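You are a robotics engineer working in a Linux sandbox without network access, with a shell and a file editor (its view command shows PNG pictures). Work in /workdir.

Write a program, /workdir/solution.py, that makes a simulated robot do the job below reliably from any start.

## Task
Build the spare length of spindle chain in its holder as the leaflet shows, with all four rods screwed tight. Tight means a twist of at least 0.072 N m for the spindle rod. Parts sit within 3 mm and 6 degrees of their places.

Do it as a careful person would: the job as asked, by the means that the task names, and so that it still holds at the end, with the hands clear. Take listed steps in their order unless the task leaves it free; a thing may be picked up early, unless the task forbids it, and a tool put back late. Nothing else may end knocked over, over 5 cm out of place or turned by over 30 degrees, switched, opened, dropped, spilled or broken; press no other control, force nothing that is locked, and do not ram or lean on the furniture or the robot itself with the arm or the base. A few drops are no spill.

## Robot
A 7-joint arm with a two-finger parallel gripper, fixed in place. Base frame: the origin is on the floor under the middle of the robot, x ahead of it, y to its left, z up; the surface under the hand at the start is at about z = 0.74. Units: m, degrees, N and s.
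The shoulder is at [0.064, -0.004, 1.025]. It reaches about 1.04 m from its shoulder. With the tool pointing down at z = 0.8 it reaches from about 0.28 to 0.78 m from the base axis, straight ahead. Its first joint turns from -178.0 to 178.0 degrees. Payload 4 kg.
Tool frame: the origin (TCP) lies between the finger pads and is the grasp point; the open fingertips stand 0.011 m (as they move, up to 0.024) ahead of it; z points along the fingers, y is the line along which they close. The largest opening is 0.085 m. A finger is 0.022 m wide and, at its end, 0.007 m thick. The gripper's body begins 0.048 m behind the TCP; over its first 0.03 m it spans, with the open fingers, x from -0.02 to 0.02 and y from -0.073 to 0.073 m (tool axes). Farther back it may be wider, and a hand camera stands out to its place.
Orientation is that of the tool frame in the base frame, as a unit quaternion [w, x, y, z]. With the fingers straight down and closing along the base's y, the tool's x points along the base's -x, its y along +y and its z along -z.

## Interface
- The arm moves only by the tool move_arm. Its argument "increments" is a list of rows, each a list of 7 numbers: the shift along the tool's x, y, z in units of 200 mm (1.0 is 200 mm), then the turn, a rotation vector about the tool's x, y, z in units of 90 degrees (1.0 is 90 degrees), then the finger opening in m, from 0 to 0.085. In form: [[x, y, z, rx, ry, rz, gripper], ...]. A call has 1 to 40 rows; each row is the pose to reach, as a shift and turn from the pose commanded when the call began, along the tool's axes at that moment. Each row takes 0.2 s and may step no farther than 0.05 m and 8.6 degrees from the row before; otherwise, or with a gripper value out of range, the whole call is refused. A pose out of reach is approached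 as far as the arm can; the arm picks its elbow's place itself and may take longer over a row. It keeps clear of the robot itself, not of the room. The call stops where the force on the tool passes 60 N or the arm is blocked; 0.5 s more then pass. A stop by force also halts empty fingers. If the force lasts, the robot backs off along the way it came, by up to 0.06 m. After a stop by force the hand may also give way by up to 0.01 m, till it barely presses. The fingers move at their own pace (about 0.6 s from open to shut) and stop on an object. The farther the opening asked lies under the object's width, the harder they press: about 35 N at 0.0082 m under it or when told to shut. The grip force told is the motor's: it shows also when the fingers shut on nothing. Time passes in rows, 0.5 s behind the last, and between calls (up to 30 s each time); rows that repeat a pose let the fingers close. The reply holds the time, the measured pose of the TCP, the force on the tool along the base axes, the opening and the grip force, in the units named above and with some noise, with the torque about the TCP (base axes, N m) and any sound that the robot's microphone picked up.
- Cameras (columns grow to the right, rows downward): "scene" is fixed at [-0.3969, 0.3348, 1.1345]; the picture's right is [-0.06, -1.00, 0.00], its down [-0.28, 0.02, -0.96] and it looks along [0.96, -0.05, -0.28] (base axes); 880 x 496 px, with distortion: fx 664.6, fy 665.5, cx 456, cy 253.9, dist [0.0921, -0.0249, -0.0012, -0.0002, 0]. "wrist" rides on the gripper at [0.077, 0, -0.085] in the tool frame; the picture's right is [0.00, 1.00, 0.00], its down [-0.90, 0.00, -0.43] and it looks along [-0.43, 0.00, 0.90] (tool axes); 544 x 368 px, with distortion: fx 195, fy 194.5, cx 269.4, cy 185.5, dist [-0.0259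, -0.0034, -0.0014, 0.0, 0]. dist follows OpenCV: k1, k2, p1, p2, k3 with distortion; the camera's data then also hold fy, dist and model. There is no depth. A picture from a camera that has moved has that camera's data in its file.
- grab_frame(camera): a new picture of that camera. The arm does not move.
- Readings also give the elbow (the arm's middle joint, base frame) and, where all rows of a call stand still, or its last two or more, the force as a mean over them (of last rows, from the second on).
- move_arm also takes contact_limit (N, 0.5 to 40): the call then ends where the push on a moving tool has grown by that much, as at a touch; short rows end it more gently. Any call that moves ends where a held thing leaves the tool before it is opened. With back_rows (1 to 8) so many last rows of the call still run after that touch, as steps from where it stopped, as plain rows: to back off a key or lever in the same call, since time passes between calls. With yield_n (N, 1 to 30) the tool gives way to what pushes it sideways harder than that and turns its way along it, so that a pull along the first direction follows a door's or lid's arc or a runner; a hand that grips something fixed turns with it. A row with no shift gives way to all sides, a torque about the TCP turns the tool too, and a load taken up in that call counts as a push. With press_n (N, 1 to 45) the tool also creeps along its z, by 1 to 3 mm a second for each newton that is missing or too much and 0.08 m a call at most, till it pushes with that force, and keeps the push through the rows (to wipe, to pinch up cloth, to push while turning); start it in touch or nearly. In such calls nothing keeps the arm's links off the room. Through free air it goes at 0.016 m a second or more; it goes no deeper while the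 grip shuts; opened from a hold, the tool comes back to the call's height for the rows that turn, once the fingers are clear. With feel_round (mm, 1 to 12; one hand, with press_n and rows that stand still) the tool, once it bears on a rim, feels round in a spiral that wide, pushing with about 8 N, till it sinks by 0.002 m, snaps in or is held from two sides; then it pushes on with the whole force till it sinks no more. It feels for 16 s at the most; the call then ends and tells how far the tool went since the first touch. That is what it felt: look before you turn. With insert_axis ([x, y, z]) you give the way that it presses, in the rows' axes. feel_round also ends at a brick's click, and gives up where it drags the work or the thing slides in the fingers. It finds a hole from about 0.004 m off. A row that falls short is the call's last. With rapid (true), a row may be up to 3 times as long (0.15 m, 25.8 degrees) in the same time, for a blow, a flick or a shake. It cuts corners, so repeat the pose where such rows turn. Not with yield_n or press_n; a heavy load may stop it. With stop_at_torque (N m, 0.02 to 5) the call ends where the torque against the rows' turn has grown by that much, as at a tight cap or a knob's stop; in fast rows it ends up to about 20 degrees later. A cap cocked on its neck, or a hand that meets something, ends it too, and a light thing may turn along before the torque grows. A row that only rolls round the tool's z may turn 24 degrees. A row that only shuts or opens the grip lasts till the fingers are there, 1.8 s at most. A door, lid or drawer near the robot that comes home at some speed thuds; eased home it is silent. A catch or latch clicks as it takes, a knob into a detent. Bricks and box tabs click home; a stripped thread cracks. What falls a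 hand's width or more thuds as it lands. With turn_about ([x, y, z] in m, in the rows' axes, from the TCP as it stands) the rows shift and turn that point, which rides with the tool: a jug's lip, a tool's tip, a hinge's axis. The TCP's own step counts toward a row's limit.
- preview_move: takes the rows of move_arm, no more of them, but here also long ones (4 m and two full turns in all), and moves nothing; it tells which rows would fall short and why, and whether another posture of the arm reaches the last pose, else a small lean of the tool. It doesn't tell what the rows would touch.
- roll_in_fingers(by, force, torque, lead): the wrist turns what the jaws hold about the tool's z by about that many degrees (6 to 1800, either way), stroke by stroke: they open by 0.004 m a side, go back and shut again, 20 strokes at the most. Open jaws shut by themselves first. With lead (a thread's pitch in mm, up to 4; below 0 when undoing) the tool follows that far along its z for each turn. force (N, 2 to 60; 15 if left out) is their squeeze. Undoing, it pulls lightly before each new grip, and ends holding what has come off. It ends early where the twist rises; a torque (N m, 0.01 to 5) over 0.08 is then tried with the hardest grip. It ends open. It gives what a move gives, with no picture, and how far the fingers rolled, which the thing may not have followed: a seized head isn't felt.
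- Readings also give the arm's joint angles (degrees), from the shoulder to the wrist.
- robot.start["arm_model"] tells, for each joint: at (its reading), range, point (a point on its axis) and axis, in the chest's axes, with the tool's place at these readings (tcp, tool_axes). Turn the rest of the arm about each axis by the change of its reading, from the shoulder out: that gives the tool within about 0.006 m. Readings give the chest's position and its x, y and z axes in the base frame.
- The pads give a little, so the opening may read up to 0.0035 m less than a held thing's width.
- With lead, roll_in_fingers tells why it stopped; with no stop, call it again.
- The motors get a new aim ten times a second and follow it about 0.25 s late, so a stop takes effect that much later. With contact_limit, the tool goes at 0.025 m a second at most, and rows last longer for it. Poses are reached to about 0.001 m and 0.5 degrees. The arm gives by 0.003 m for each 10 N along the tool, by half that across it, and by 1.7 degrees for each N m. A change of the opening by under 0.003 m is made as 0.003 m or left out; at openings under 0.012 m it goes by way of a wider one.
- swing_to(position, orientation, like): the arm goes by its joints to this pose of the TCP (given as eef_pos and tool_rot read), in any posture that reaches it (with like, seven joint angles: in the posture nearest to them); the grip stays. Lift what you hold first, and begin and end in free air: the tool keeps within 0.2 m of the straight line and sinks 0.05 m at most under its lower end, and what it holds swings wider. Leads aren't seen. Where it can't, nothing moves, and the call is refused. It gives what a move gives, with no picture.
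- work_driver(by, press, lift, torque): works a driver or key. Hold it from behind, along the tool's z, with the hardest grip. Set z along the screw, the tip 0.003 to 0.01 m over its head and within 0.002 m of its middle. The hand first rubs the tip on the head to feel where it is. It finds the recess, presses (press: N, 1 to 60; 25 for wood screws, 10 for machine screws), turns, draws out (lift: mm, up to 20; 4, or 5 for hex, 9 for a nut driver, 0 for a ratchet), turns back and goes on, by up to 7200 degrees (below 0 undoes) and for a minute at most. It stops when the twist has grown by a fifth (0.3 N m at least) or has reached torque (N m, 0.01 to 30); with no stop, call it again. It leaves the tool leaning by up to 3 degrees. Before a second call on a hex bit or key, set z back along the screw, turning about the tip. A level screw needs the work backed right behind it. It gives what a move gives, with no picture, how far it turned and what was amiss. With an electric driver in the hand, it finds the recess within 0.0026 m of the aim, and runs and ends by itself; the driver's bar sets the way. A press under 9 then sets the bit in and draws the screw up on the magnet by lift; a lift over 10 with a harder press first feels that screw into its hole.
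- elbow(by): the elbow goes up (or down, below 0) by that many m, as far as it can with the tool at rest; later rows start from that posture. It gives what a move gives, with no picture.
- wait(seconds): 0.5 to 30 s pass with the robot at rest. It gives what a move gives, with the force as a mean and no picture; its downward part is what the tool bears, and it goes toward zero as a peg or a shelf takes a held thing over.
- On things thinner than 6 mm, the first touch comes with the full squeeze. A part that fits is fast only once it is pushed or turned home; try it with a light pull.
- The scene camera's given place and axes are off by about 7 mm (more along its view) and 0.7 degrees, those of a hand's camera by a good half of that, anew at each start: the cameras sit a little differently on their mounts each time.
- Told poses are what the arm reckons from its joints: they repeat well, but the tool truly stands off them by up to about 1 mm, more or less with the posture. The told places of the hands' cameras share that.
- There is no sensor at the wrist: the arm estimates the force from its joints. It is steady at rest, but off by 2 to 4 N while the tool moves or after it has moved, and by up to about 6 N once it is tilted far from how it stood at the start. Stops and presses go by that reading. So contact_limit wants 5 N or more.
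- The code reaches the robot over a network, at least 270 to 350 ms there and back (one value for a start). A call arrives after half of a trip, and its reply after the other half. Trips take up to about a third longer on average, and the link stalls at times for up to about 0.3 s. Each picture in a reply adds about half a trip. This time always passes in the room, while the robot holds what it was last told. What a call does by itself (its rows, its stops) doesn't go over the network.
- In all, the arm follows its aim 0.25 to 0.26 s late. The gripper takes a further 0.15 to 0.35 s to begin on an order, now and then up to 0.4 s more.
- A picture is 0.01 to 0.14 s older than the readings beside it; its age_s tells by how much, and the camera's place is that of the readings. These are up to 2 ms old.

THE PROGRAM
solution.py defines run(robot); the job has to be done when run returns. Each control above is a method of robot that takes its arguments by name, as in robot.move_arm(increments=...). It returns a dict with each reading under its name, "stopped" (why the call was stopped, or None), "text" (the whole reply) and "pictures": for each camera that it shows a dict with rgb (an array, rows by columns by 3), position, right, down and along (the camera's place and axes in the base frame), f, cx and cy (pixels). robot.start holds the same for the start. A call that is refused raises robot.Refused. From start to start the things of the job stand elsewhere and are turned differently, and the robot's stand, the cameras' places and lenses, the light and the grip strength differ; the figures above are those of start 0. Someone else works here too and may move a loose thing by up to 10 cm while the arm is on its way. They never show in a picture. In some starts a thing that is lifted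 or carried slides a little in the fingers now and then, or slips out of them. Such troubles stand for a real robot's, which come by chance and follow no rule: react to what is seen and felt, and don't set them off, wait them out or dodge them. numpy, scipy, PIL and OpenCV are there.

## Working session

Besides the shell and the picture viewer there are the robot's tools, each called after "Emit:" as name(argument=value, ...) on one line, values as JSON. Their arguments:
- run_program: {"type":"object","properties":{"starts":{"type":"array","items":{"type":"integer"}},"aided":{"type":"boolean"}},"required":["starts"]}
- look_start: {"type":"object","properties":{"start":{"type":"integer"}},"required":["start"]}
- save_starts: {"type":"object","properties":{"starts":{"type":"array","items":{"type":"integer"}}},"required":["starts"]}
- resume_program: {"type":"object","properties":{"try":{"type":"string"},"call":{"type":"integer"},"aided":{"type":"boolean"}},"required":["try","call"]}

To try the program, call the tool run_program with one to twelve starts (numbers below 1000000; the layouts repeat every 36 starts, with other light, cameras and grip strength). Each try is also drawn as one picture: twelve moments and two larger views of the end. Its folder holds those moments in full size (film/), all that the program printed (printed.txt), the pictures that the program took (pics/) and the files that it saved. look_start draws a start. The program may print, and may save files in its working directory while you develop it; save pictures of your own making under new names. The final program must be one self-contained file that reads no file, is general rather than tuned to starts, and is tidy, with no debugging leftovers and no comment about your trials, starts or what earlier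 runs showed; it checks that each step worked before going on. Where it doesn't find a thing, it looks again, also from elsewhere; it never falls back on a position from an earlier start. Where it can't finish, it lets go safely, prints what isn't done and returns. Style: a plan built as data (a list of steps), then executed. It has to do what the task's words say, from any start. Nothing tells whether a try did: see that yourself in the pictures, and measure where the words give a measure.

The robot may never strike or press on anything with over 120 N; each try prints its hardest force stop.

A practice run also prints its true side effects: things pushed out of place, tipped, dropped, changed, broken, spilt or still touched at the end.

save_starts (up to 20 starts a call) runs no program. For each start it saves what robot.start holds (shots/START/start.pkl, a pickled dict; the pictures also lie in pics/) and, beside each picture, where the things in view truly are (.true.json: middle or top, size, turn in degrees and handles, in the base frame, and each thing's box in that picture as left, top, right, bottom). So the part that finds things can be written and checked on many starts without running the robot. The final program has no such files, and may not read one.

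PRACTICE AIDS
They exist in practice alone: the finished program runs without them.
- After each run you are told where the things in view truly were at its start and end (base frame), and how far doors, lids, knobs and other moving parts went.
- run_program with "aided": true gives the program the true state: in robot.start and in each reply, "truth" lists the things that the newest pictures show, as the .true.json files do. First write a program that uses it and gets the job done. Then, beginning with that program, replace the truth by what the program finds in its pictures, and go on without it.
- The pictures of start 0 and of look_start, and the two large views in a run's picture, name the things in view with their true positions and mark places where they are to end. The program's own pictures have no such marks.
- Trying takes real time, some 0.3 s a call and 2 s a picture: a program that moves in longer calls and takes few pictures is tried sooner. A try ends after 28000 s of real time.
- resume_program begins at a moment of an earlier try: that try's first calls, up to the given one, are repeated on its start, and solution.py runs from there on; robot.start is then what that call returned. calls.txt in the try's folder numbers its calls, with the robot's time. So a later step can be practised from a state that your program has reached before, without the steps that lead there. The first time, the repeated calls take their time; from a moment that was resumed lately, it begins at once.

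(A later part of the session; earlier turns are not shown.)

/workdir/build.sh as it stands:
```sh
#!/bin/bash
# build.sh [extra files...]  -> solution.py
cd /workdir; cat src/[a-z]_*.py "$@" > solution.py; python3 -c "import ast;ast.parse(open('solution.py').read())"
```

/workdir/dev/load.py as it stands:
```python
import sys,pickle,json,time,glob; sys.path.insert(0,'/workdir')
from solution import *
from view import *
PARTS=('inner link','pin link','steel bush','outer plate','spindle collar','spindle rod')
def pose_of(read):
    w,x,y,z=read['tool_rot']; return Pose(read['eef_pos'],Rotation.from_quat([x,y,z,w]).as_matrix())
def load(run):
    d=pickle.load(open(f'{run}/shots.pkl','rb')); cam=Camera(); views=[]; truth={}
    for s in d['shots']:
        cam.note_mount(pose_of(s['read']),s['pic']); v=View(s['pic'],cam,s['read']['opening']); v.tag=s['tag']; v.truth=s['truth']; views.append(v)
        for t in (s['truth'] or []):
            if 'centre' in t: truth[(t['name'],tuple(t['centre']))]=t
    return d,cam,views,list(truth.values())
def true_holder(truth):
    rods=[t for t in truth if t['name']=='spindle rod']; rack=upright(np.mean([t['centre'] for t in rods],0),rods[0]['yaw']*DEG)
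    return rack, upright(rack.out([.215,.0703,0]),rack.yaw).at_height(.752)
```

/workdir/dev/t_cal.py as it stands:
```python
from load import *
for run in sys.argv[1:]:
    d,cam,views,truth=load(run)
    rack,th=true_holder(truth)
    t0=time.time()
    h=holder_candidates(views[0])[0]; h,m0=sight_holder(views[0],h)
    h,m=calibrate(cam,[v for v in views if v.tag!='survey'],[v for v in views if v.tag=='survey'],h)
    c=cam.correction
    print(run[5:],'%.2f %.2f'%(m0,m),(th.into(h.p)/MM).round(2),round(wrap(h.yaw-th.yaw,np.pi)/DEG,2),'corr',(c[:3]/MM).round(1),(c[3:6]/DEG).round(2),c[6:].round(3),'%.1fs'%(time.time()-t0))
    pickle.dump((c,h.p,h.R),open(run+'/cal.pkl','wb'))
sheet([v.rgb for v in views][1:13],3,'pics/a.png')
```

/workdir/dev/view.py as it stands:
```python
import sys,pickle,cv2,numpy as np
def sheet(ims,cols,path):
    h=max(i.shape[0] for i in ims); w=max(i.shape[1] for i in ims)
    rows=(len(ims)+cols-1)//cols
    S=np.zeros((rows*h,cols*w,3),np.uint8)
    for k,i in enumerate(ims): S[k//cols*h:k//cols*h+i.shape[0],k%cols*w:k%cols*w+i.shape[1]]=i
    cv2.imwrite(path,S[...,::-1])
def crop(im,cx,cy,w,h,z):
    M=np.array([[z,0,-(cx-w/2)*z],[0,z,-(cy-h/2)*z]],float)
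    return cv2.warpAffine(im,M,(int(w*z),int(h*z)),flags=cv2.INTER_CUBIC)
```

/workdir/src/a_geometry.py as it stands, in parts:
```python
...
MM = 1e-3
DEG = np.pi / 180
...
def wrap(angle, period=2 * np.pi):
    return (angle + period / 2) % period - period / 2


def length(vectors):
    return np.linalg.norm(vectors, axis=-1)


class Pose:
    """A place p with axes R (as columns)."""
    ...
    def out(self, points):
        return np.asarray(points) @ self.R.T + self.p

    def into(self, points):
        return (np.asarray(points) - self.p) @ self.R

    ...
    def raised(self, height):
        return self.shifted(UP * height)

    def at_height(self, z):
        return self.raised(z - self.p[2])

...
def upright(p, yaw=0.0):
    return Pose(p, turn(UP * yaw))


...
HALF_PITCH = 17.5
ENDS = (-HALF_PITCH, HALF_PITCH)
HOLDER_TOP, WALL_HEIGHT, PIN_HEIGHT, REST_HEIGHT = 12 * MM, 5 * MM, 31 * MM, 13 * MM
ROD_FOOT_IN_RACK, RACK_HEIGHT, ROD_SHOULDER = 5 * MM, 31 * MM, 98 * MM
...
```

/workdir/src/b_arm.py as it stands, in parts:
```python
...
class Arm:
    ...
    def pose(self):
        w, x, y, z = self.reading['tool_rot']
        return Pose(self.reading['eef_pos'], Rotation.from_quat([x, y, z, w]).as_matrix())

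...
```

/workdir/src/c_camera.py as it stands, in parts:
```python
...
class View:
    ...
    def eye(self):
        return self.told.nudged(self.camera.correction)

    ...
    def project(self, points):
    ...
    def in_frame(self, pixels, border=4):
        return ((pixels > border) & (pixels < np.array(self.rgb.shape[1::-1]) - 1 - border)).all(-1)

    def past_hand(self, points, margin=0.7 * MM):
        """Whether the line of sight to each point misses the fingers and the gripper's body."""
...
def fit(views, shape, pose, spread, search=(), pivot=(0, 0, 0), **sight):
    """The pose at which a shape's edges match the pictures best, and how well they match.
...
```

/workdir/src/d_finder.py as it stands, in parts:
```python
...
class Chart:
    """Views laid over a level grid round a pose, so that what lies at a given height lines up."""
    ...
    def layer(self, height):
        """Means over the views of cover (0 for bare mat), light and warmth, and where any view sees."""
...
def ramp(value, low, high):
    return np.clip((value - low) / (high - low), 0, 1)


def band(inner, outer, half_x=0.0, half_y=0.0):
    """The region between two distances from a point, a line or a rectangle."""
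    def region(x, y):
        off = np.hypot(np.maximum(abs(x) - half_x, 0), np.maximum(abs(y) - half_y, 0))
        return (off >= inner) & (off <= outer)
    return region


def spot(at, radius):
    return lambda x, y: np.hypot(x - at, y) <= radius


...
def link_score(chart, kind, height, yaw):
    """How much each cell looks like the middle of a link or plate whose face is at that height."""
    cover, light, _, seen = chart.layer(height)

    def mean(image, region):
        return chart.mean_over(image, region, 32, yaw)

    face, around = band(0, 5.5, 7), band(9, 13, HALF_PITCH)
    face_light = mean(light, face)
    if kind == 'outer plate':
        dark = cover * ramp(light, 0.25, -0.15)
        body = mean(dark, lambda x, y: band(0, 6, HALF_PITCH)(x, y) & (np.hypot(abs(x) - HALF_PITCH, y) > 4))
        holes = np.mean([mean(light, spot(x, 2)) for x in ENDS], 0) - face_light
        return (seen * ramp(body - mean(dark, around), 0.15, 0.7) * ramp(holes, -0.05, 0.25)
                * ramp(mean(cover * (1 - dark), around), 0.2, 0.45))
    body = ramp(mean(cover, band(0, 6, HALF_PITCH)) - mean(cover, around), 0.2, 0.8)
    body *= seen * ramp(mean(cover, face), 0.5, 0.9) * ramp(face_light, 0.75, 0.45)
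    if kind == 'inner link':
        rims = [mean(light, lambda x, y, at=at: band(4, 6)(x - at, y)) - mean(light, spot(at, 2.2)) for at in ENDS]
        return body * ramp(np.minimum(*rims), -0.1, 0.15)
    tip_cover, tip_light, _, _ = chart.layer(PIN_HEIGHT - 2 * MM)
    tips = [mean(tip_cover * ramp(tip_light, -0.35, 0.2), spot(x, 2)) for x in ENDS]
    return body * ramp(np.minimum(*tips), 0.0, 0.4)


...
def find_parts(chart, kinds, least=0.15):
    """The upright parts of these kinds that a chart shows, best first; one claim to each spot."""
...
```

Emit:
run_program(starts=[2,3,5,8,10,13,15,17,21,22,28,33], aided=true)

```text
start 2: the program ran to its end; ended at 51 s after 30 calls; force stops 0; side effects: none; picture: runs/012_start2/film.png
truly, at the start (base frame, m): inner link middle [0.594, 0.284, 0.748], turned 133.0 degrees; pin link middle [0.312, 0.073, 0.755], turned 137.0 degrees; steel bush middle [0.614, -0.042, 0.748], turned -53.0 degrees; outer plate middle [0.522, 0.13, 0.754], turned -90.0 degrees; pin link middle [0.397, 0.231, 0.755], turned -57.0 degrees; steel bush middle [0.526, 0.196, 0.748], turned -143.0 degrees; outer plate middle [0.568, 0.13, 0.754], turned -90.0 degrees; spindle collar middle [0.675, -0.288, 0.751], turned -180.0 degrees; spindle collar middle [0.444, -0.015, 0.751], turned -128.0 degrees; spindle collar middle [0.347, -0.21, 0.751], turned -126.0 degrees; spindle collar middle [0.35, -0.37, 0.751], turned -66.0 degrees; spindle rod middle [0.555, -0.173, 0.811], turned 90.0 degrees; spindle rod middle [0.555, -0.221, 0.811], turned 90.0 degrees; spindle rod middle [0.555, -0.269, 0.811], turned 90.0 degrees; spindle rod middle [0.555, -0.317, 0.811], turned 90.0 degrees; sample cover middle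 [0.535, -0.45, 0.755], turned 0.0 degrees
truly, at the end (base frame, m): inner link middle [0.594, 0.284, 0.748], turned 133.0 degrees; pin link middle [0.312, 0.073, 0.755], turned 137.0 degrees; steel bush middle [0.614, -0.042, 0.748], turned -53.0 degrees; outer plate middle [0.522, 0.13, 0.754], turned -90.0 degrees; pin link middle [0.397, 0.231, 0.755], turned -57.0 degrees; steel bush middle [0.526, 0.196, 0.748], turned -143.0 degrees; outer plate middle [0.568, 0.13, 0.754], turned -90.0 degrees; spindle collar middle [0.675, -0.288, 0.751], turned -180.0 degrees; spindle collar middle [0.444, -0.015, 0.751], turned -128.0 degrees; spindle collar middle [0.347, -0.21, 0.751], turned -126.0 degrees; spindle collar middle [0.35, -0.37, 0.751], turned -66.0 degrees; spindle rod middle [0.555, -0.173, 0.811], turned 90.0 degrees; spindle rod middle [0.555, -0.221, 0.811], turned 90.0 degrees; spindle rod middle [0.555, -0.269, 0.811], turned 90.0 degrees; spindle rod middle [0.555, -0.317, 0.811], turned 90.0 degrees; leaflet middle [0.769, 0.061, 0.873], turned -83.0 degrees

start 3: the program ran to its end; ended at 48 s after 29 calls; force stops 0; side effects: none; picture: runs/012_start3/film.png
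truly, at the start (base frame, m): inner link middle [0.367, 0.327, 0.748], turned 166.0 degrees; pin link middle [0.281, 0.441, 0.755], turned -171.0 degrees; steel bush middle [0.434, 0.567, 0.748], turned 122.0 degrees; outer plate middle [0.419, 0.461, 0.754], turned -45.0 degrees; pin link middle [0.345, 0.517, 0.755], turned -127.0 degrees; steel bush middle [0.434, 0.4, 0.748], turned 147.0 degrees; outer plate middle [0.447, 0.493, 0.754], turned -44.0 degrees; spindle collar middle [0.614, 0.369, 0.751], turned 109.0 degrees; spindle collar middle [0.554, 0.175, 0.751], turned 39.0 degrees; spindle collar middle [0.698, 0.112, 0.751], turned 12.0 degrees; spindle collar middle [0.559, 0.35, 0.751], turned -107.0 degrees; spindle rod middle [0.656, 0.27, 0.811], turned 135.0 degrees; spindle rod middle [0.69, 0.236, 0.811], turned 135.0 degrees; spindle rod middle [0.724, 0.202, 0.811], turned 135.0 degrees; spindle rod middle [0.758, 0.168, 0.811], turned 135.0 degrees
truly, at the end (base frame, m): inner link middle [0.367, 0.327, 0.748], turned 166.0 degrees; pin link middle [0.281, 0.441, 0.755], turned -171.0 degrees; steel bush middle [0.434, 0.567, 0.748], turned 122.0 degrees; outer plate middle [0.419, 0.461, 0.754], turned -45.0 degrees; pin link middle [0.345, 0.517, 0.755], turned -127.0 degrees; steel bush middle [0.434, 0.4, 0.748], turned 147.0 degrees; outer plate middle [0.447, 0.493, 0.754], turned -44.0 degrees; spindle collar middle [0.614, 0.369, 0.751], turned 109.0 degrees; spindle collar middle [0.554, 0.175, 0.751], turned 39.0 degrees; spindle collar middle [0.698, 0.112, 0.751], turned 12.0 degrees; spindle collar middle [0.559, 0.35, 0.751], turned -107.0 degrees; spindle rod middle [0.656, 0.27, 0.811], turned 135.0 degrees; spindle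 rod middle [0.69, 0.236, 0.811], turned 135.0 degrees; spindle rod middle [0.724, 0.202, 0.811], turned 135.0 degrees; spindle rod middle [0.758, 0.168, 0.811], turned 135.0 degrees; leaflet middle [0.733, 0.457, 0.873], turned -45.0 degrees

start 5: the program ran to its end; ended at 47 s after 29 calls; force stops 0; side effects: none; picture: runs/012_start5/film.png
truly, at the start (base frame, m): inner link middle [0.191, 0.343, 0.748], turned 167.0 degrees; pin link middle [0.242, 0.535, 0.755], turned -48.0 degrees; steel bush middle [0.455, 0.407, 0.748], turned 76.0 degrees; outer plate middle [0.319, 0.501, 0.754], turned -47.0 degrees; pin link middle [0.303, 0.324, 0.755], turned -79.0 degrees; steel bush middle [0.088, 0.477, 0.748], turned -32.0 degrees; outer plate middle [0.345, 0.529, 0.754], turned -45.0 degrees; spindle collar middle [0.382, 0.296, 0.751], turned 16.0 degrees; spindle collar middle [0.397, 0.172, 0.751], turned 14.0 degrees; spindle collar middle [0.556, 0.146, 0.751], turned 167.0 degrees; spindle collar middle [0.48, 0.115, 0.751], turned -80.0 degrees; spindle rod middle [0.55, 0.305, 0.811], turned 135.0 degrees; spindle rod middle [0.584, 0.272, 0.811], turned 135.0 degrees; spindle rod middle [0.618, 0.238, 0.811], turned 135.0 degrees; spindle rod middle [0.652, 0.204, 0.811], turned 135.0 degrees; leaflet middle [0.541, 0.59, 0.873], turned -56.0 degrees
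truly, at the end (base frame, m): inner link middle [0.191, 0.343, 0.748], turned 167.0 degrees; pin link middle [0.242, 0.535, 0.755], turned -48.0 degrees; steel bush middle [0.455, 0.407, 0.748], turned 76.0 degrees; outer plate middle [0.319, 0.501, 0.754], turned -47.0 degrees; pin link middle [0.303, 0.324, 0.755], turned -79.0 degrees; steel bush middle [0.088, 0.477, 0.748], turned -32.0 degrees; outer plate middle [0.345, 0.529, 0.754], turned -45.0 degrees; spindle collar middle [0.382, 0.296, 0.751], turned 16.0 degrees; spindle collar middle [0.397, 0.172, 0.751], turned 14.0 degrees; spindle collar middle [0.556, 0.146, 0.751], turned 167.0 degrees; spindle collar middle [0.48, 0.115, 0.751], turned -80.0 degrees; spindle rod middle [0.55, 0.305, 0.811], turned 135.0 degrees; spindle rod middle [0.584, 0.272, 0.811], turned 135.0 degrees; spindle rod middle [0.618, 0.238, 0.811], turned 135.0 degrees; spindle rod middle [0.652, 0.204, 0.811], turned 135.0 degrees; leaflet middle [0.541, 0.59, 0.873], turned -56.0 degrees

start 8: the program ran to its end; ended at 46 s after 29 calls; force stops 0; side effects: none; picture: runs/012_start8/film.png
truly, at the start (base frame, m): inner link middle [0.3, -0.463, 0.748], turned -35.0 degrees; pin link middle [0.108, -0.322, 0.755], turned 51.0 degrees; steel bush middle [0.143, -0.274, 0.748], turned 148.0 degrees; outer plate middle [0.39, -0.348, 0.754], turned -135.0 degrees; pin link middle [0.245, -0.32, 0.755], turned 29.0 degrees; steel bush middle [0.307, -0.525, 0.748], turned -161.0 degrees; outer plate middle [0.423, -0.381, 0.754], turned -135.0 degrees; spindle collar middle [-0.016, -0.489, 0.751], turned 19.0 degrees; spindle collar middle [0.098, -0.445, 0.751], turned 66.0 degrees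; spindle collar middle [0.18, -0.343, 0.751], turned -91.0 degrees; spindle collar middle [0.04, -0.386, 0.751], turned -104.0 degrees; spindle rod middle [0.199, -0.586, 0.811], turned 45.0 degrees; spindle rod middle [0.165, -0.619, 0.811], turned 45.0 degrees; spindle rod middle [0.131, -0.653, 0.811], turned 45.0 degrees; spindle rod middle [0.097, -0.687, 0.811], turned 45.0 degrees; leaflet middle [0.404, -0.681, 0.873], turned -139.0 degrees
truly, at the end (base frame, m): inner link middle [0.3, -0.463, 0.748], turned -35.0 degrees; pin link middle [0.108, -0.322, 0.755], turned 51.0 degrees; steel bush middle [0.143, -0.274, 0.748], turned 148.0 degrees; outer plate middle [0.39, -0.348, 0.754], turned -135.0 degrees; pin link middle [0.245, -0.32, 0.755], turned 29.0 degrees; steel bush middle [0.307, -0.525, 0.748], turned -161.0 degrees; outer plate middle [0.423, -0.381, 0.754], turned -135.0 degrees; spindle collar middle [-0.016, -0.489, 0.751], turned 19.0 degrees; spindle collar middle [0.098, -0.445, 0.751], turned 66.0 degrees; spindle collar middle [0.18, -0.343, 0.751], turned -91.0 degrees; spindle collar middle [0.04, -0.386, 0.751], turned -104.0 degrees; spindle rod middle [0.199, -0.586, 0.811], turned 45.0 degrees; spindle rod middle [0.165, -0.619, 0.811], turned 45.0 degrees; spindle rod middle [0.131, -0.653, 0.811], turned 45.0 degrees; spindle rod middle [0.097, -0.687, 0.811], turned 45.0 degrees; leaflet middle [0.404, -0.681, 0.873], turned -139.0 degrees

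start 10: the program ran to its end; ended at 47 s after 29 calls; force stops 0; side effects: none; picture: runs/012_start10/film.png
truly, at the start (base frame, m): inner link middle [0.204, 0.434, 0.748], turned 160.0 degrees; pin link middle [0.48, 0.104, 0.755], turned 58.0 degrees; steel bush middle [0.529, 0.314, 0.748], turned -39.0 degrees; outer plate middle [0.391, 0.437, 0.754], turned -43.0 degrees; pin link middle [0.348, 0.17, 0.755], turned -99.0 degrees; steel bush middle [0.352, 0.482, 0.748], turned 109.0 degrees; outer plate middle [0.416, 0.458, 0.754], turned -45.0 degrees; spindle collar middle [0.562, 0.414, 0.751], turned 69.0 degrees; spindle collar middle [0.379, 0.085, 0.751], turned 100.0 degrees; spindle collar middle [0.412, 0.163, 0.751], turned 49.0 degrees; spindle collar middle [0.678, 0.294, 0.751], turned -105.0 degrees; spindle rod middle [0.621, 0.235, 0.811], turned 135.0 degrees; spindle rod middle [0.655, 0.201, 0.811], turned 135.0 degrees; spindle rod middle [0.689, 0.167, 0.811], turned 135.0 degrees; spindle rod middle [0.723, 0.133, 0.811], turned 135.0 degrees; leaflet middle [0.73, 0.452, 0.873], turned -44.0 degrees
truly, at the end (base frame, m): inner link middle [0.204, 0.434, 0.748], turned 160.0 degrees; pin link middle [0.48, 0.104, 0.755], turned 58.0 degrees; steel bush middle [0.529, 0.314, 0.748], turned -39.0 degrees; outer plate middle [0.391, 0.437, 0.754], turned -43.0 degrees; pin link middle [0.348, 0.17, 0.755], turned -99.0 degrees; steel bush middle [0.352, 0.482, 0.748], turned 109.0 degrees; outer plate middle [0.416, 0.458, 0.754], turned -45.0 degrees; spindle collar middle [0.562, 0.414, 0.751], turned 69.0 degrees; spindle collar middle [0.379, 0.085, 0.751], turned 100.0 degrees; spindle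 collar middle [0.412, 0.163, 0.751], turned 49.0 degrees; spindle collar middle [0.678, 0.294, 0.751], turned -105.0 degrees; spindle rod middle [0.621, 0.235, 0.811], turned 135.0 degrees; spindle rod middle [0.655, 0.201, 0.811], turned 135.0 degrees; spindle rod middle [0.689, 0.167, 0.811], turned 135.0 degrees; spindle rod middle [0.723, 0.133, 0.811], turned 135.0 degrees; leaflet middle [0.73, 0.452, 0.873], turned -44.0 degrees

start 13: the program ran to its end; ended at 49 s after 29 calls; force stops 0; side effects: none; picture: runs/012_start13/film.png
truly, at the start (base frame, m): inner link middle [0.382, 0.306, 0.748], turned 41.0 degrees; pin link middle [0.523, 0.4, 0.755], turned -122.0 degrees; steel bush middle [0.595, 0.223, 0.748], turned 4.0 degrees; outer plate middle [0.423, 0.462, 0.754], turned -45.0 degrees; pin link middle [0.476, 0.215, 0.755], turned 35.0 degrees; steel bush middle [0.504, 0.266, 0.748], turned 173.0 degrees; outer plate middle [0.445, 0.487, 0.754], turned -50.0 degrees; spindle collar middle [0.541, 0.224, 0.751], turned -16.0 degrees; spindle collar middle [0.618, 0.1, 0.751], turned 176.0 degrees; spindle collar middle [0.351, 0.36, 0.751], turned 7.0 degrees; spindle collar middle [0.543, -0.025, 0.751], turned -116.0 degrees; spindle rod middle [0.656, 0.27, 0.811], turned 135.0 degrees; spindle rod middle [0.69, 0.236, 0.811], turned 135.0 degrees; spindle rod middle [0.724, 0.202, 0.811], turned 135.0 degrees; spindle rod middle [0.758, 0.168, 0.811], turned 135.0 degrees
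truly, at the end (base frame, m): inner link middle [0.382, 0.306, 0.748], turned 41.0 degrees; pin link middle [0.523, 0.4, 0.755], turned -122.0 degrees; steel bush middle [0.595, 0.223, 0.748], turned 4.0 degrees; outer plate middle [0.423, 0.462, 0.754], turned -45.0 degrees; pin link middle [0.476, 0.215, 0.755], turned 35.0 degrees; steel bush middle [0.504, 0.266, 0.748], turned 173.0 degrees; outer plate middle [0.445, 0.487, 0.754], turned -50.0 degrees; spindle collar middle [0.541, 0.224, 0.751], turned -16.0 degrees; spindle collar middle [0.618, 0.1, 0.751], turned 176.0 degrees; spindle collar middle [0.351, 0.36, 0.751], turned 7.0 degrees; spindle collar middle [0.543, -0.025, 0.751], turned -116.0 degrees; spindle rod middle [0.656, 0.27, 0.811], turned 135.0 degrees; spindle rod middle [0.69, 0.236, 0.811], turned 135.0 degrees; spindle rod middle [0.724, 0.202, 0.811], turned 135.0 degrees; spindle rod middle [0.758, 0.168, 0.811], turned 135.0 degrees; leaflet middle [0.662, 0.56, 0.873], turned -53.0 degrees

start 15: the program ran to its end; ended at 49 s after 29 calls; force stops 0; side effects: none; picture: runs/012_start15/film.png
truly, at the start (base frame, m): inner link middle [0.297, 0.367, 0.748], turned 57.0 degrees; pin link middle [0.214, 0.384, 0.755], turned -133.0 degrees; steel bush middle [0.406, 0.279, 0.748], turned -47.0 degrees; outer plate middle [0.321, 0.501, 0.754], turned -48.0 degrees; pin link middle [0.388, 0.228, 0.755], turned 33.0 degrees; steel bush middle [0.234, 0.484, 0.748], turned -54.0 degrees; outer plate middle [0.345, 0.529, 0.754], turned -45.0 degrees; spindle collar middle [0.488, 0.29, 0.751], turned -84.0 degrees; spindle collar middle [0.463, 0.441, 0.751], turned 156.0 degrees; spindle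 collar middle [0.443, 0.159, 0.751], turned -15.0 degrees; spindle collar middle [0.543, 0.378, 0.751], turned 13.0 degrees; spindle rod middle [0.55, 0.305, 0.811], turned 135.0 degrees; spindle rod middle [0.584, 0.272, 0.811], turned 135.0 degrees; spindle rod middle [0.618, 0.238, 0.811], turned 135.0 degrees; spindle rod middle [0.652, 0.204, 0.811], turned 135.0 degrees; leaflet middle [0.641, 0.518, 0.873], turned -42.0 degrees
truly, at the end (base frame, m): inner link middle [0.297, 0.367, 0.748], turned 57.0 degrees; pin link middle [0.214, 0.384, 0.755], turned -133.0 degrees; steel bush middle [0.406, 0.279, 0.748], turned -47.0 degrees; outer plate middle [0.321, 0.501, 0.754], turned -48.0 degrees; pin link middle [0.388, 0.228, 0.755], turned 33.0 degrees; steel bush middle [0.234, 0.484, 0.748], turned -54.0 degrees; outer plate middle [0.345, 0.529, 0.754], turned -45.0 degrees; spindle collar middle [0.488, 0.29, 0.751], turned -84.0 degrees; spindle collar middle [0.463, 0.441, 0.751], turned 156.0 degrees; spindle collar middle [0.443, 0.159, 0.751], turned -15.0 degrees; spindle collar middle [0.543, 0.378, 0.751], turned 13.0 degrees; spindle rod middle [0.55, 0.305, 0.811], turned 135.0 degrees; spindle rod middle [0.618, 0.238, 0.811], turned 135.0 degrees; spindle rod middle [0.652, 0.204, 0.811], turned 135.0 degrees; leaflet middle [0.641, 0.518, 0.873], turned -42.0 degrees; sample cover middle [0.732, 0.095, 0.755], turned 45.0 degrees

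start 17: the program ran to its end; ended at 51 s after 29 calls; force stops 0; side effects: none; picture: runs/012_start17/film.png
truly, at the start (base frame, m): inner link middle [0.348, 0.273, 0.748], turned -25.0 degrees; pin link middle [0.507, 0.218, 0.755], turned 105.0 degrees; steel bush middle [0.387, 0.38, 0.748], turned 155.0 degrees; outer plate middle [0.464, 0.507, 0.754], turned -50.0 degrees; pin link middle [0.459, 0.348, 0.755], turned 130.0 degrees; steel bush middle [0.353, 0.481, 0.748], turned -148.0 degrees; outer plate middle [0.486, 0.529, 0.754], turned -45.0 degrees; spindle collar middle [0.381, 0.456, 0.751], turned 24.0 degrees; spindle collar middle [0.808, 0.147, 0.751], turned -130.0 degrees; spindle collar middle [0.547, 0.164, 0.751], turned 129.0 degrees; spindle collar middle [0.418, 0.271, 0.751], turned 118.0 degrees; spindle rod middle [0.692, 0.305, 0.811], turned 135.0 degrees; spindle rod middle [0.725, 0.272, 0.811], turned 135.0 degrees; spindle rod middle [0.759, 0.238, 0.811], turned 135.0 degrees; spindle rod middle [0.793, 0.204, 0.811], turned 135.0 degrees
truly, at the end (base frame, m): inner link middle [0.348, 0.273, 0.748], turned -25.0 degrees; pin link middle [0.507, 0.218, 0.755], turned 105.0 degrees; steel bush middle [0.387, 0.38, 0.748], turned 155.0 degrees; outer plate middle [0.464, 0.507, 0.754], turned -50.0 degrees; pin link middle [0.459, 0.348, 0.755], turned 130.0 degrees; steel bush middle [0.353, 0.481, 0.748], turned -148.0 degrees; outer plate middle [0.486, 0.529, 0.754], turned -45.0 degrees; spindle collar middle [0.381, 0.456, 0.751], turned 24.0 degrees; spindle collar middle [0.808, 0.147, 0.751], turned -130.0 degrees; spindle collar middle [0.547, 0.164, 0.751], turned 129.0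 degrees; spindle collar middle [0.418, 0.271, 0.751], turned 118.0 degrees; spindle rod middle [0.692, 0.305, 0.811], turned 135.0 degrees; spindle rod middle [0.725, 0.272, 0.811], turned 135.0 degrees; spindle rod middle [0.759, 0.238, 0.811], turned 135.0 degrees; spindle rod middle [0.793, 0.204, 0.811], turned 135.0 degrees; leaflet middle [0.782, 0.504, 0.873], turned -51.0 degrees

start 21: the program ran to its end; ended at 49 s after 30 calls; force stops 0; side effects: none; picture: runs/012_start21/film.png
truly, at the start (base frame, m): inner link middle [0.64, -0.052, 0.748], turned -133.0 degrees; pin link middle [0.382, 0.175, 0.755], turned 130.0 degrees; steel bush middle [0.333, -0.056, 0.748], turned 86.0 degrees; outer plate middle [0.522, 0.08, 0.754], turned -90.0 degrees; pin link middle [0.625, 0.149, 0.755], turned -71.0 degrees; steel bush middle [0.471, 0.189, 0.748], turned -94.0 degrees; outer plate middle [0.568, 0.08, 0.754], turned -90.0 degrees; spindle collar middle [0.37, -0.138, 0.751], turned -162.0 degrees; spindle collar middle [0.445, -0.143, 0.751], turned 113.0 degrees; spindle collar middle [0.459, -0.306, 0.751], turned -40.0 degrees; spindle collar middle [0.464, -0.24, 0.751], turned -170.0 degrees; spindle rod middle [0.555, -0.223, 0.811], turned 90.0 degrees; spindle rod middle [0.555, -0.271, 0.811], turned 90.0 degrees; spindle rod middle [0.555, -0.319, 0.811], turned 90.0 degrees; spindle rod middle [0.555, -0.367, 0.811], turned 90.0 degrees; leaflet middle [0.793, -0.16, 0.873], turned -92.0 degrees
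truly, at the end (base frame, m): inner link middle [0.64, -0.052, 0.748], turned -133.0 degrees; pin link middle [0.382, 0.175, 0.755], turned 130.0 degrees; steel bush middle [0.333, -0.056, 0.748], turned 86.0 degrees; outer plate middle [0.522, 0.08, 0.754], turned -90.0 degrees; pin link middle [0.625, 0.149, 0.755], turned -71.0 degrees; steel bush middle [0.471, 0.189, 0.748], turned -94.0 degrees; outer plate middle [0.568, 0.08, 0.754], turned -90.0 degrees; spindle collar middle [0.37, -0.138, 0.751], turned -162.0 degrees; spindle collar middle [0.445, -0.143, 0.751], turned 113.0 degrees; spindle collar middle [0.459, -0.306, 0.751], turned -40.0 degrees; spindle collar middle [0.464, -0.24, 0.751], turned -170.0 degrees; spindle rod middle [0.555, -0.223, 0.811], turned 90.0 degrees; spindle rod middle [0.555, -0.271, 0.811], turned 90.0 degrees; spindle rod middle [0.555, -0.319, 0.811], turned 90.0 degrees; leaflet middle [0.793, -0.16, 0.873], turned -92.0 degrees; sample cover middle [0.535, -0.5, 0.755], turned 0.0 degrees

start 22: the program ran to its end; ended at 47 s after 29 calls; force stops 0; side effects: none; picture: runs/012_start22/film.png
truly, at the start (base frame, m): inner link middle [0.377, 0.431, 0.748], turned -157.0 degrees; pin link middle [0.489, 0.607, 0.755], turned 153.0 degrees; steel bush middle [0.497, 0.165, 0.748], turned 13.0 degrees; outer plate middle [0.454, 0.426, 0.754], turned -45.0 degrees; pin link middle [0.402, 0.34, 0.755], turned -46.0 degrees; steel bush middle [0.377, 0.286, 0.748], turned -74.0 degrees; outer plate middle [0.486, 0.458, 0.754], turned -45.0 degrees; spindle collar middle [0.551, 0.033, 0.751], turned 7.0 degrees; spindle collar middle [0.535, 0.111, 0.751], turned -72.0 degrees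; spindle collar middle [0.342, 0.256, 0.751], turned 133.0 degrees; spindle collar middle [0.562, -0.019, 0.751], turned 36.0 degrees; spindle rod middle [0.692, 0.235, 0.811], turned 135.0 degrees; spindle rod middle [0.725, 0.201, 0.811], turned 135.0 degrees; spindle rod middle [0.759, 0.167, 0.811], turned 135.0 degrees; spindle rod middle [0.793, 0.133, 0.811], turned 135.0 degrees; good cover middle [0.177, 0.785, 0.863], turned -72.0 degrees
truly, at the end (base frame, m): inner link middle [0.377, 0.431, 0.748], turned -157.0 degrees; pin link middle [0.489, 0.607, 0.755], turned 153.0 degrees; steel bush middle [0.497, 0.165, 0.748], turned 13.0 degrees; outer plate middle [0.454, 0.426, 0.754], turned -45.0 degrees; pin link middle [0.402, 0.34, 0.755], turned -46.0 degrees; steel bush middle [0.377, 0.286, 0.748], turned -74.0 degrees; outer plate middle [0.486, 0.458, 0.754], turned -45.0 degrees; spindle collar middle [0.551, 0.033, 0.751], turned 7.0 degrees; spindle collar middle [0.535, 0.111, 0.751], turned -72.0 degrees; spindle collar middle [0.342, 0.256, 0.751], turned 133.0 degrees; spindle collar middle [0.562, -0.019, 0.751], turned 36.0 degrees; spindle rod middle [0.692, 0.235, 0.811], turned 135.0 degrees; spindle rod middle [0.725, 0.201, 0.811], turned 135.0 degrees; spindle rod middle [0.759, 0.167, 0.811], turned 135.0 degrees; spindle rod middle [0.793, 0.133, 0.811], turned 135.0 degrees; leaflet middle [0.714, 0.446, 0.873], turned -36.0 degrees

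start 28: the program ran to its end; ended at 44 s after 29 calls; force stops 0; side effects: none; picture: runs/012_start28/film.png
truly, at the start (base frame, m): inner link middle [0.257, 0.501, 0.748], turned 117.0 degrees; pin link middle [0.308, 0.593, 0.755], turned -118.0 degrees; steel bush middle [0.291, 0.342, 0.748], turned 74.0 degrees; outer plate middle [0.383, 0.496, 0.754], turned -45.0 degrees; pin link middle [0.555, 0.445, 0.755], turned 104.0 degrees; steel bush middle [0.195, 0.47, 0.748], turned -119.0 degrees; outer plate middle [0.408, 0.519, 0.754], turned -40.0 degrees; spindle collar middle [0.485, 0.233, 0.751], turned 88.0 degrees; spindle collar middle [0.539, 0.183, 0.751], turned -176.0 degrees; spindle collar middle [0.426, 0.31, 0.751], turned 101.0 degrees; spindle collar middle [0.812, 0.258, 0.751], turned 144.0 degrees; spindle rod middle [0.621, 0.305, 0.811], turned 135.0 degrees; spindle rod middle [0.655, 0.272, 0.811], turned 135.0 degrees; spindle rod middle [0.689, 0.238, 0.811], turned 135.0 degrees; spindle rod middle [0.723, 0.204, 0.811], turned 135.0 degrees; good cover middle [0.106, 0.856, 0.863], turned -72.0 degrees
truly, at the end (base frame, m): inner link middle [0.257, 0.501, 0.748], turned 117.0 degrees; pin link middle [0.308, 0.593, 0.755], turned -118.0 degrees; steel bush middle [0.291, 0.342, 0.748], turned 74.0 degrees; outer plate middle [0.383, 0.496, 0.754], turned -45.0 degrees; pin link middle [0.555, 0.445, 0.755], turned 104.0 degrees; steel bush middle [0.195, 0.47, 0.748], turned -119.0 degrees; outer plate middle [0.408, 0.519, 0.754], turned -40.0 degrees; spindle collar middle [0.485, 0.233, 0.751], turned 88.0 degrees; spindle collar middle [0.539, 0.183, 0.751], turned -176.0 degrees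; spindle collar middle [0.426, 0.31, 0.751], turned 101.0 degrees; spindle collar middle [0.812, 0.258, 0.751], turned 144.0 degrees; spindle rod middle [0.621, 0.305, 0.811], turned 135.0 degrees; spindle rod middle [0.655, 0.272, 0.811], turned 135.0 degrees; spindle rod middle [0.689, 0.238, 0.811], turned 135.0 degrees; spindle rod middle [0.723, 0.204, 0.811], turned 135.0 degrees; leaflet middle [0.682, 0.575, 0.873], turned -47.0 degrees

start 33: the program ran to its end; ended at 49 s after 30 calls; force stops 0; side effects: none; picture: runs/012_start33/film.png
truly, at the start (base frame, m): inner link middle [0.245, 0.321, 0.748], turned 118.0 degrees; pin link middle [0.506, 0.225, 0.755], turned 150.0 degrees; steel bush middle [0.576, 0.398, 0.748], turned -100.0 degrees; outer plate middle [0.454, 0.426, 0.754], turned -45.0 degrees; pin link middle [0.346, 0.511, 0.755], turned -61.0 degrees; steel bush middle [0.293, 0.351, 0.748], turned -90.0 degrees; outer plate middle [0.486, 0.458, 0.754], turned -45.0 degrees; spindle collar middle [0.628, 0.262, 0.751], turned 179.0 degrees; spindle collar middle [0.401, 0.385, 0.751], turned -140.0 degrees; spindle collar middle [0.633, 0.02, 0.751], turned -140.0 degrees; spindle collar middle [0.665, 0.173, 0.751], turned 49.0 degrees; spindle rod middle [0.692, 0.235, 0.811], turned 135.0 degrees; spindle rod middle [0.725, 0.201, 0.811], turned 135.0 degrees; spindle rod middle [0.759, 0.167, 0.811], turned 135.0 degrees; spindle rod middle [0.793, 0.133, 0.811], turned 135.0 degrees; sample cover middle [0.873, 0.025, 0.755], turned 45.0 degrees
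truly, at the end (base frame, m): inner link middle [0.245, 0.321, 0.748], turned 118.0 degrees; pin link middle [0.506, 0.225, 0.755], turned 150.0 degrees; steel bush middle [0.576, 0.398, 0.748], turned -100.0 degrees; outer plate middle [0.454, 0.426, 0.754], turned -45.0 degrees; pin link middle [0.346, 0.511, 0.755], turned -61.0 degrees; steel bush middle [0.293, 0.351, 0.748], turned -90.0 degrees; outer plate middle [0.486, 0.458, 0.754], turned -45.0 degrees; spindle collar middle [0.628, 0.262, 0.751], turned 179.0 degrees; spindle collar middle [0.401, 0.385, 0.751], turned -140.0 degrees; spindle collar middle [0.633, 0.02, 0.751], turned -140.0 degrees; spindle collar middle [0.665, 0.173, 0.751], turned 49.0 degrees; spindle rod middle [0.692, 0.235, 0.811], turned 135.0 degrees; spindle rod middle [0.725, 0.201, 0.811], turned 135.0 degrees; spindle rod middle [0.759, 0.167, 0.811], turned 135.0 degrees; spindle rod middle [0.793, 0.133, 0.811], turned 135.0 degrees; leaflet middle [0.79, 0.429, 0.873], turned -47.0 degrees
```

```bash
cd /workdir/dev; python3 t_cal.py runs/012_start*/ 2>&1 | sed 's#/ # #'; cat > t_find.py <<'E'
from load import *
def calibrated(run):
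    d,cam,views,truth=load(run)
    c,p,R=pickle.load(open(run+'/cal.pkl','rb')); cam.correction=c
    return d,cam,views,truth,Pose(p,R)
if __name__=='__main__':
  for run in sys.argv[1:]:
    d,cam,views,truth,h=calibrated(run)
    t0=time.time()
    ch=Chart(views,h.raised(-HOLDER_TOP),0.45,0.30,1.25*MM)
    cl=find_parts(ch,PARTS,0.08)
    print(run[5:],'%.1fs'%(time.time()-t0))
    for k in PARTS:
        T=[t for t in truth if t['name']==k]; o=[]
        for c in [c for c in cl if c.kind==k]:
            dist=[length(c.pose.p[:2]-t['centre'][:2]) for t in truth]; j=int(np.argmin(dist))
            if truth[j]['name']==k and dist[j]<.005: o.append('%.2f'%c.score); T=[t for t in T if t is not truth[j]]
            else: o.append('(%.2f %s)'%(c.score,truth[j]['name'].split()[0][:3]+truth[j]['name'].split()[-1][0]+'%d'%(dist[j]*1000) if dist[j]<.035 else (h.into(c.pose.p)[:2]*1000).round().astype(int).tolist()))
        print('   ',k.ljust(14),' '.join(o[:8]),'MISSED %d'%len(T) if T else '')
E
python3 t_find.py runs/011_start1 runs/012_start2 runs/012_start3 runs/012_start21
```

```text
012_start10 1.00 0.98 [-0.28  0.45  0.04] -0.05 corr [-4.   0.7  1.5] [-0.37 -0.09  0.33] [-0.001 -0.268 -0.054] 3.2s
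012_start13 1.00 0.99 [-1.01 -0.32 -0.99] -0.13 corr [-1.1  2.7 -0.4] [ 0.13 -0.25 -0.17] [-0.001 -0.603 -0.045] 2.9s
012_start15 1.00 0.91 [ 0.65 -0.36  1.12] 0.01 corr [-3.6  0.9 -4.4] [0.25 0.36 0.26] [-0.001  0.054 -0.112] 2.9s
012_start17 1.00 0.98 [-0.79 -0.64  0.03] -0.0 corr [-2.8  3.  -2.9] [ 0.    0.13 -0.16] [ 0.001 -0.153 -0.256] 3.1s
012_start2 0.99 0.98 [ 0.17 -0.36  0.02] 0.07 corr [5.4 8.3 2.7] [-0.33  0.19  0.24] [-0.002 -0.113  0.649] 3.1s
012_start21 0.99 0.97 [-0.84 -0.32  0.13] 0.02 corr [-0.1  0.4  4.1] [ 0.26 -0.05  0.08] [-0.001  0.403 -0.292] 3.2s
012_start22 1.00 0.97 [-1.17 -0.25  0.01] -0.08 corr [-6.1 -0.1  1.8] [-0.25 -0.22  0.43] [-0.001 -0.174 -0.378] 3.0s
012_start28 1.00 0.97 [-0.6  -0.86  0.05] 0.02 corr [-4.  -3.6  2.6] [-0.02  0.21 -0.49] [0.    0.224 0.317] 2.9s
012_start3 1.00 0.98 [-1.76 -0.15 -0.1 ] -0.17 corr [3.7 1.2 7.2] [-0.61  0.   -0.04] [-0.003  0.464 -0.453] 2.9s
012_start33 0.99 0.93 [-0.96 -0.68  0.44] -0.09 corr [ 1.6  0.8 -3.3] [0.08 0.14 0.27] [-0.003  0.614 -0.078] 2.8s
012_start5 1.00 0.94 [0.69 1.18 0.87] 0.08 corr [-0.9  4.4 -0.7] [-0.2  -0.5  -0.15] [-0.001 -0.25  -0.207] 2.9s
012_start8 1.00 0.93 [-0.36  0.18 -0.01] 0.07 corr [ 0.7 -2.6  0.7] [-0.46 -0.24 -0.55] [-0.003  0.541 -0.492] 3.0s
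011_start1 10.2s
    inner link     0.96 (0.34 pinl4) (0.30 spic0) (0.29 spic0) (0.28 samc30) (0.25 samc21) (0.24 spic0) (0.23 [80, 14]) 
    pin link       1.00 1.00 (0.57 spir17) (0.50 outp21) (0.49 samc17) (0.47 outp33) (0.47 samc17) (0.42 spir17) 
    steel bush     0.97 (0.95 innl17) 0.95 (0.92 innl16) (0.43 spic4) (0.41 spic4) (0.39 spic2) (0.29 [341, 235]) 
    outer plate    0.95 (0.90 spir12) 0.85 (0.79 spir13) (0.68 spir2) (0.61 [326, 247]) (0.49 [-175, 249]) (0.48 [259, 249]) 
    spindle collar 1.00 1.00 1.00 1.00 (0.28 innl13) (0.27 innl16) (0.23 [332, 242]) (0.10 [-171, 271]) 
    spindle rod    1.00 1.00 1.00 1.00 (0.73 [274, 232]) (0.72 [-49, 247]) (0.72 [-54, 232]) (0.62 [90, 232]) 
012_start2 8.9s
    inner link     (0.47 pinl4) 0.38 (0.37 [186, 299]) (0.36 samc30) (0.32 spic1) (0.30 spic1) (0.26 samc29) (0.25 spic0) 
    pin link       0.99 0.96 (0.56 spir17) (0.51 outp22) (0.50 outp22) (0.49 outp16) (0.49 samc17) (0.48 samc15) 
    steel bush     0.92 0.87 (0.59 innl16) (0.43 spic3) (0.40 spic4) (0.39 spic4) (0.33 spic4) (0.22 [-175, 246]) 
    outer plate    (0.94 spir13) 0.92 0.89 (0.84 outp9) (0.83 spir14) (0.81 outp9) (0.77 [316, 252]) (0.76 [-194, 250]) 
    spindle collar 1.00 1.00 1.00 0.99 (0.27 [-180, 244]) (0.23 [324, 252]) (0.20 [-11, 284]) (0.19 [231, 275]) 
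    spindle rod    1.00 1.00 1.00 1.00 (0.71 [164, 235]) (0.61 [-78, 236]) (0.60 [100, 235]) (0.55 [55, 232]) 
012_start3 9.7s
    inner link     0.99 (0.29 samc29) (0.27 spic2) (0.24 samc31) (0.24 samc22) (0.23 spir17) (0.23 [336, 282]) (0.22 spic2) 
    pin link       0.99 0.96 (0.57 spir14) (0.51 outp24) (0.50 outp17) (0.49 samc15) (0.49 outp27) (0.47 spir18) 
    steel bush     (0.92 innl15) (0.90 innl18) 0.90 0.86 (0.40 spic4) (0.38 spic6) (0.35 spic2) (0.16 spic3) 
    outer plate    (0.86 outp12) (0.84 spir20) (0.82 outp11) 0.77 (0.75 spir9) (0.64 spir15) (0.63 spir16) (0.55 [322, 249]) MISSED 1
    spindle collar 1.00 1.00 1.00 0.99 (0.22 [337, 244]) (0.19 innl11) (0.14 innl18) (0.13 [-176, 277]) 
    spindle rod    1.00 1.00 1.00 1.00 (0.75 [-54, 246]) (0.73 [267, 252]) (0.71 [271, 234]) (0.71 [230, 236]) 
012_start21 9.8s
    inner link     0.96 (0.29 spic1) (0.28 spic1) (0.28 samc31) (0.24 samc29) (0.24 spic1) (0.23 spir16) (0.21 samc21) 
    pin link       0.93 0.92 (0.56 spir15) (0.51 outp23) (0.49 outp23) (0.48 outp17) (0.48 samc15) (0.46 spir17) 
    steel bush     0.96 0.79 (0.66 innl17) (0.57 innl15) (0.50 spic4) (0.46 spic3) (0.19 spic4) (0.16 spic4) 
    outer plate    (0.85 outp12) (0.77 outp12) (0.77 spir14) 0.76 (0.69 spir8) (0.66 [315, 250]) (0.65 [324, 259]) (0.56 spir15) MISSED 1
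    spindle collar 1.00 1.00 0.99 0.98 (0.08 innl18) 
    spindle rod    1.00 1.00 1.00 1.00 (0.60 [294, 247]) (0.56 [-61, 247]) (0.55 [-65, 232]) (0.53 [-85, 267]) 
```

```bash
cd /workdir/dev && cat > t_plate.py <<'E'
from t_find import *
ims=[]
for run in sorted(glob.glob('runs/012_start*'))[:12]:
    d,cam,views,truth,h=calibrated(run)
    rack,th=true_holder(truth)
    ch=Chart(views,upright(rack.out([.375,.005,0]),rack.yaw).at_height(h.p[2]-HOLDER_TOP),0.05,0.06,1.25*MM)
    cover,light,warm,seen=ch.layer(.016)
    g=lambda a,lo,hi:cv2.resize(np.dstack([(ramp(a,lo,hi)*255).astype(np.uint8)]*3),None,fx=2.2,fy=2.2)
    ims+=[g(light,-1.2,1),g(warm,-.4,.4)]
sheet(ims,8,'pics/a.png')
E
python3 t_plate.py
```

```text
(no output)
```

View /workdir/pics/a.png

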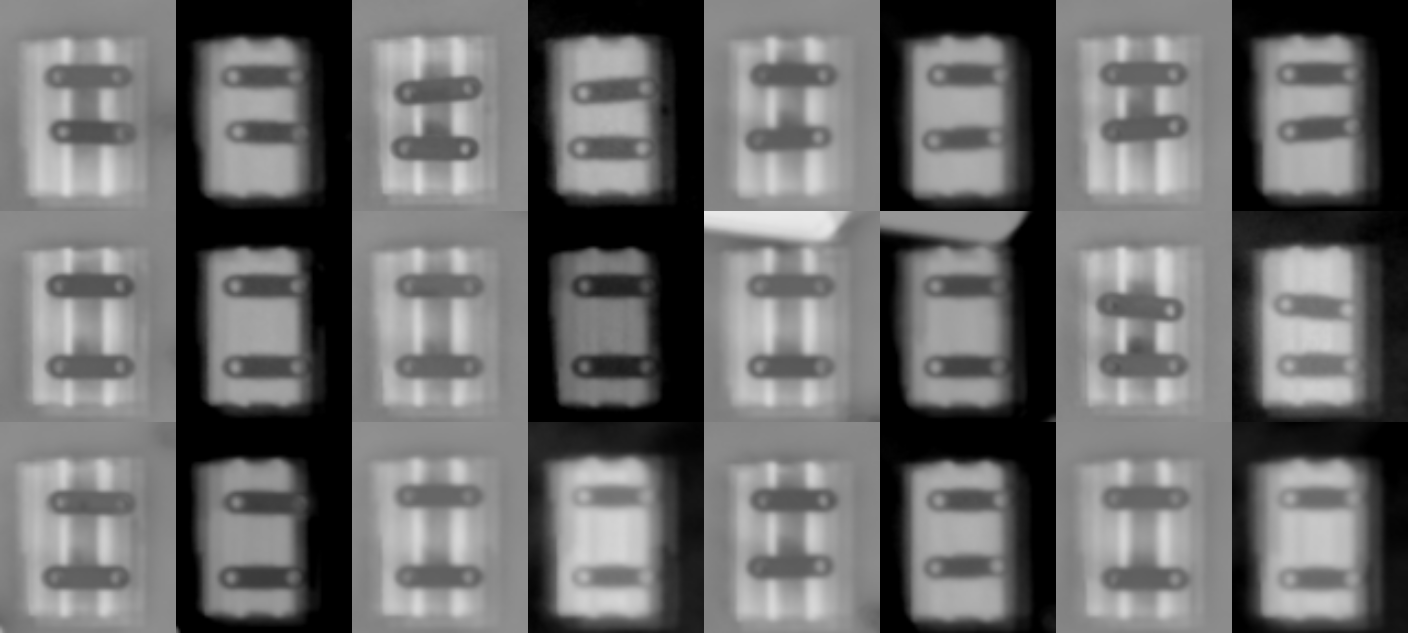

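```bash
cd /workdir && python3 - <<'E'
p='src/d_finder.py'; s=open(p).read()
old=s[s.index("    if kind == 'outer plate':\n        dark"):s.index("    body = ramp(mean(cover, band(0, 6")]
new='''    if kind == 'outer plate':
        body = mean(light, lambda x, y: band(0, 6, HALF_PITCH)(x, y) & (np.hypot(abs(x) - HALF_PITCH, y) > 4))
        sides = np.minimum(*(mean(light, lambda x, y, way=way: around(x, y) & (way * y > 8)) for way in (-1, 1)))
        holes = np.minimum(*(mean(light, spot(x, 2)) - mean(light, lambda x2, y, x=x: band(4, 6)(x2 - x, y))
                             for x in ENDS))
        return (seen * ramp(sides - body, 0.1, 0.9) * ramp(holes, -0.1, 0.25)
                * ramp(mean(cover, face), 0.5, 0.9))
'''
s=s.replace(old,new)
open(p,'w').write(s)
E
./build.sh; cd dev; cat > t_find2.py <<'E'
from t_find import *
def best_views(views,p,n=3):
    def w(v):
        s=v.eye.p-p
        return (v.past_hand(p[None],4*MM)&v.in_frame(v.project(p[None]),12))[0]*(s[2]/length(s))**2/length(s)**2
    return sorted(views,key=w)[-n:]
out=[]
for run in sys.argv[1:]:
    d,cam,views,truth,h=calibrated(run)
    t0=time.time()
    ch=Chart(views,h.raised(-HOLDER_TOP),0.45,0.30,1.25*MM)
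    cl=find_parts(ch,PARTS,0.08)
    for k in PARTS:
        for c in [c for c in cl if c.kind==k][:9]:
            rnd=k in('steel bush','spindle rod','spindle collar')
            V=best_views(views,c.pose.p)
            pose,m=fit(V,c.shape,c.pose,(2,2,0,0,0,0 if rnd else 6),search=((0,3,1),(1,3,1))+(() if rnd else ((5,9,3),)),above=ch.origin.p[2]+(RACK_HEIGHT if k=='spindle rod' else -1))
            dist=[length(pose.p[:2]-t['centre'][:2]) for t in truth]; j=int(np.argmin(dist))
            ok=truth[j]['name']==k and dist[j]<.004
            out.append((run[5:],k,ok,c.score,m,dist[j]/MM,truth[j]['name'],0 if rnd else wrap(pose.yaw-truth[j]['yaw']*DEG,np.pi)/DEG))
    print(run,time.time()-t0,flush=True)
pickle.dump(out,open('f%d.pkl'%len(sys.argv),'wb'))
E
R=(runs/01[12]_start*); (python3 t_find2.py ${R[@]:0:7} & python3 t_find2.py ${R[@]:7:6}; wait) | tail -2; cat > t_rep.py <<'E'
import pickle,numpy as np
o=pickle.load(open('f8.pkl','rb'))+pickle.load(open('f7.pkl','rb'))
for k in sorted(set(x[1] for x in o)):
    T=[x for x in o if x[1]==k and x[2]]; F=[x for x in o if x[1]==k and not x[2]]
    print(k,len(T),'max err %.1f yaw %.1f'%(max(x[5] for x in T),max(abs(x[7]) for x in T)))
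    print('  true ',[(x[0][9:],round(x[3],2),round(float(x[4]),2)) for x in sorted(T,key=lambda x:x[3]**.5*x[4])[:7]])
    print('  false',[(x[0][9:],round(x[3],2),round(float(x[4]),2),x[6][:11],round(x[5])) for x in sorted(F,key=lambda x:-x[3]**.5*x[4])[:7]])
E
python3 t_rep.py
```

```text
runs/012_start2 12.542486190795898
runs/012_start21 12.307005643844604
inner link 13 max err 1.9 yaw 0.8
  true  [('2', 0.38, 0.73), ('8', 0.86, 0.6), ('3', 0.99, 0.63), ('21', 0.96, 0.67), ('10', 0.93, 0.69), ('5', 0.99, 0.69), ('33', 0.97, 0.72)]
  false [('13', 0.58, 0.5, 'pin link', 1), ('10', 0.5, 0.42, 'pin link', 0), ('8', 0.31, 0.53, 'steel bush', 331), ('2', 0.47, 0.41, 'pin link', 0), ('17', 0.26, 0.45, 'pin link', 0), ('1', 0.34, 0.39, 'pin link', 0), ('17', 0.28, 0.39, 'steel bush', 240)]
outer plate 23 max err 1.8 yaw 0.5
  true  [('15', 0.15, 0.81), ('28', 0.14, 0.83), ('15', 0.17, 0.77), ('8', 0.17, 0.81), ('3', 0.16, 0.85), ('33', 0.16, 0.88), ('8', 0.17, 0.88)]
  false [('2', 0.45, 0.56, 'pin link', 124), ('13', 0.43, 0.5, 'spindle col', 97), ('17', 0.54, 0.36, 'spindle col', 139), ('2', 0.53, 0.32, 'pin link', 143), ('2', 0.55, 0.31, 'pin link', 178), ('5', 0.51, 0.32, 'inner link', 135), ('2', 0.29, 0.39, 'inner link', 183)]
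pin link 26 max err 2.1 yaw 1.6
  true  [('22', 0.63, 0.72), ('33', 0.75, 0.7), ('5', 0.99, 0.62), ('15', 0.99, 0.64), ('5', 0.87, 0.72), ('8', 1.0, 0.69), ('8', 1.0, 0.69)]
  false [('33', 0.68, 0.64, 'inner link', 3), ('13', 0.49, 0.54, 'outer plate', 21), ('33', 0.5, 0.52, 'outer plate', 17), ('15', 0.5, 0.52, 'outer plate', 19), ('33', 0.49, 0.52, 'outer plate', 21), ('2', 0.51, 0.49, 'outer plate', 19), ('22', 0.5, 0.49, 'outer plate', 17)]
spindle collar 52 max err 2.3 yaw 0.0
  true  [('15', 0.99, 0.58), ('15', 1.0, 0.63), ('13', 0.62, 0.81), ('15', 0.99, 0.65), ('10', 0.76, 0.76), ('5', 0.99, 0.67), ('33', 1.0, 0.67)]
  false [('13', 0.26, 0.43, 'spindle col', 240), ('33', 0.32, 0.39, 'inner link', 16), ('22', 0.24, 0.43, 'spindle col', 219), ('17', 0.2, 0.4, 'inner link', 16), ('10', 0.28, 0.33, 'inner link', 161), ('13', 0.22, 0.36, 'inner link', 17), ('8', 0.19, 0.38, 'steel bush', 322)]
spindle rod 52 max err 2.3 yaw 0.0
  true  [('13', 1.0, 0.49), ('1', 1.0, 0.5), ('13', 1.0, 0.52), ('28', 1.0, 0.53), ('2', 1.0, 0.53), ('2', 1.0, 0.56), ('17', 1.0, 0.57)]
  false [('5', 0.75, 0.51, 'spindle col', 114), ('13', 0.77, 0.41, 'spindle col', 208), ('28', 0.75, 0.41, 'spindle col', 179), ('15', 0.75, 0.39, 'pin link', 140), ('1', 0.73, 0.4, 'steel bush', 180), ('17', 0.81, 0.36, 'spindle col', 141), ('22', 0.72, 0.38, 'spindle col', 96)]
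steel bush 26 max err 2.1 yaw 0.0
  true  [('5', 0.83, 0.63), ('5', 0.96, 0.69), ('15', 0.94, 0.7), ('10', 0.94, 0.71), ('33', 0.92, 0.73), ('8', 0.94, 0.75), ('15', 0.86, 0.8)]
  false [('17', 0.9, 0.73, 'inner link', 17), ('13', 0.97, 0.66, 'inner link', 18), ('17', 0.86, 0.67, 'inner link', 18), ('1', 0.92, 0.59, 'inner link', 18), ('28', 0.8, 0.59, 'inner link', 18), ('13', 0.96, 0.53, 'inner link', 18), ('3', 0.92, 0.51, 'inner link', 16)]
```

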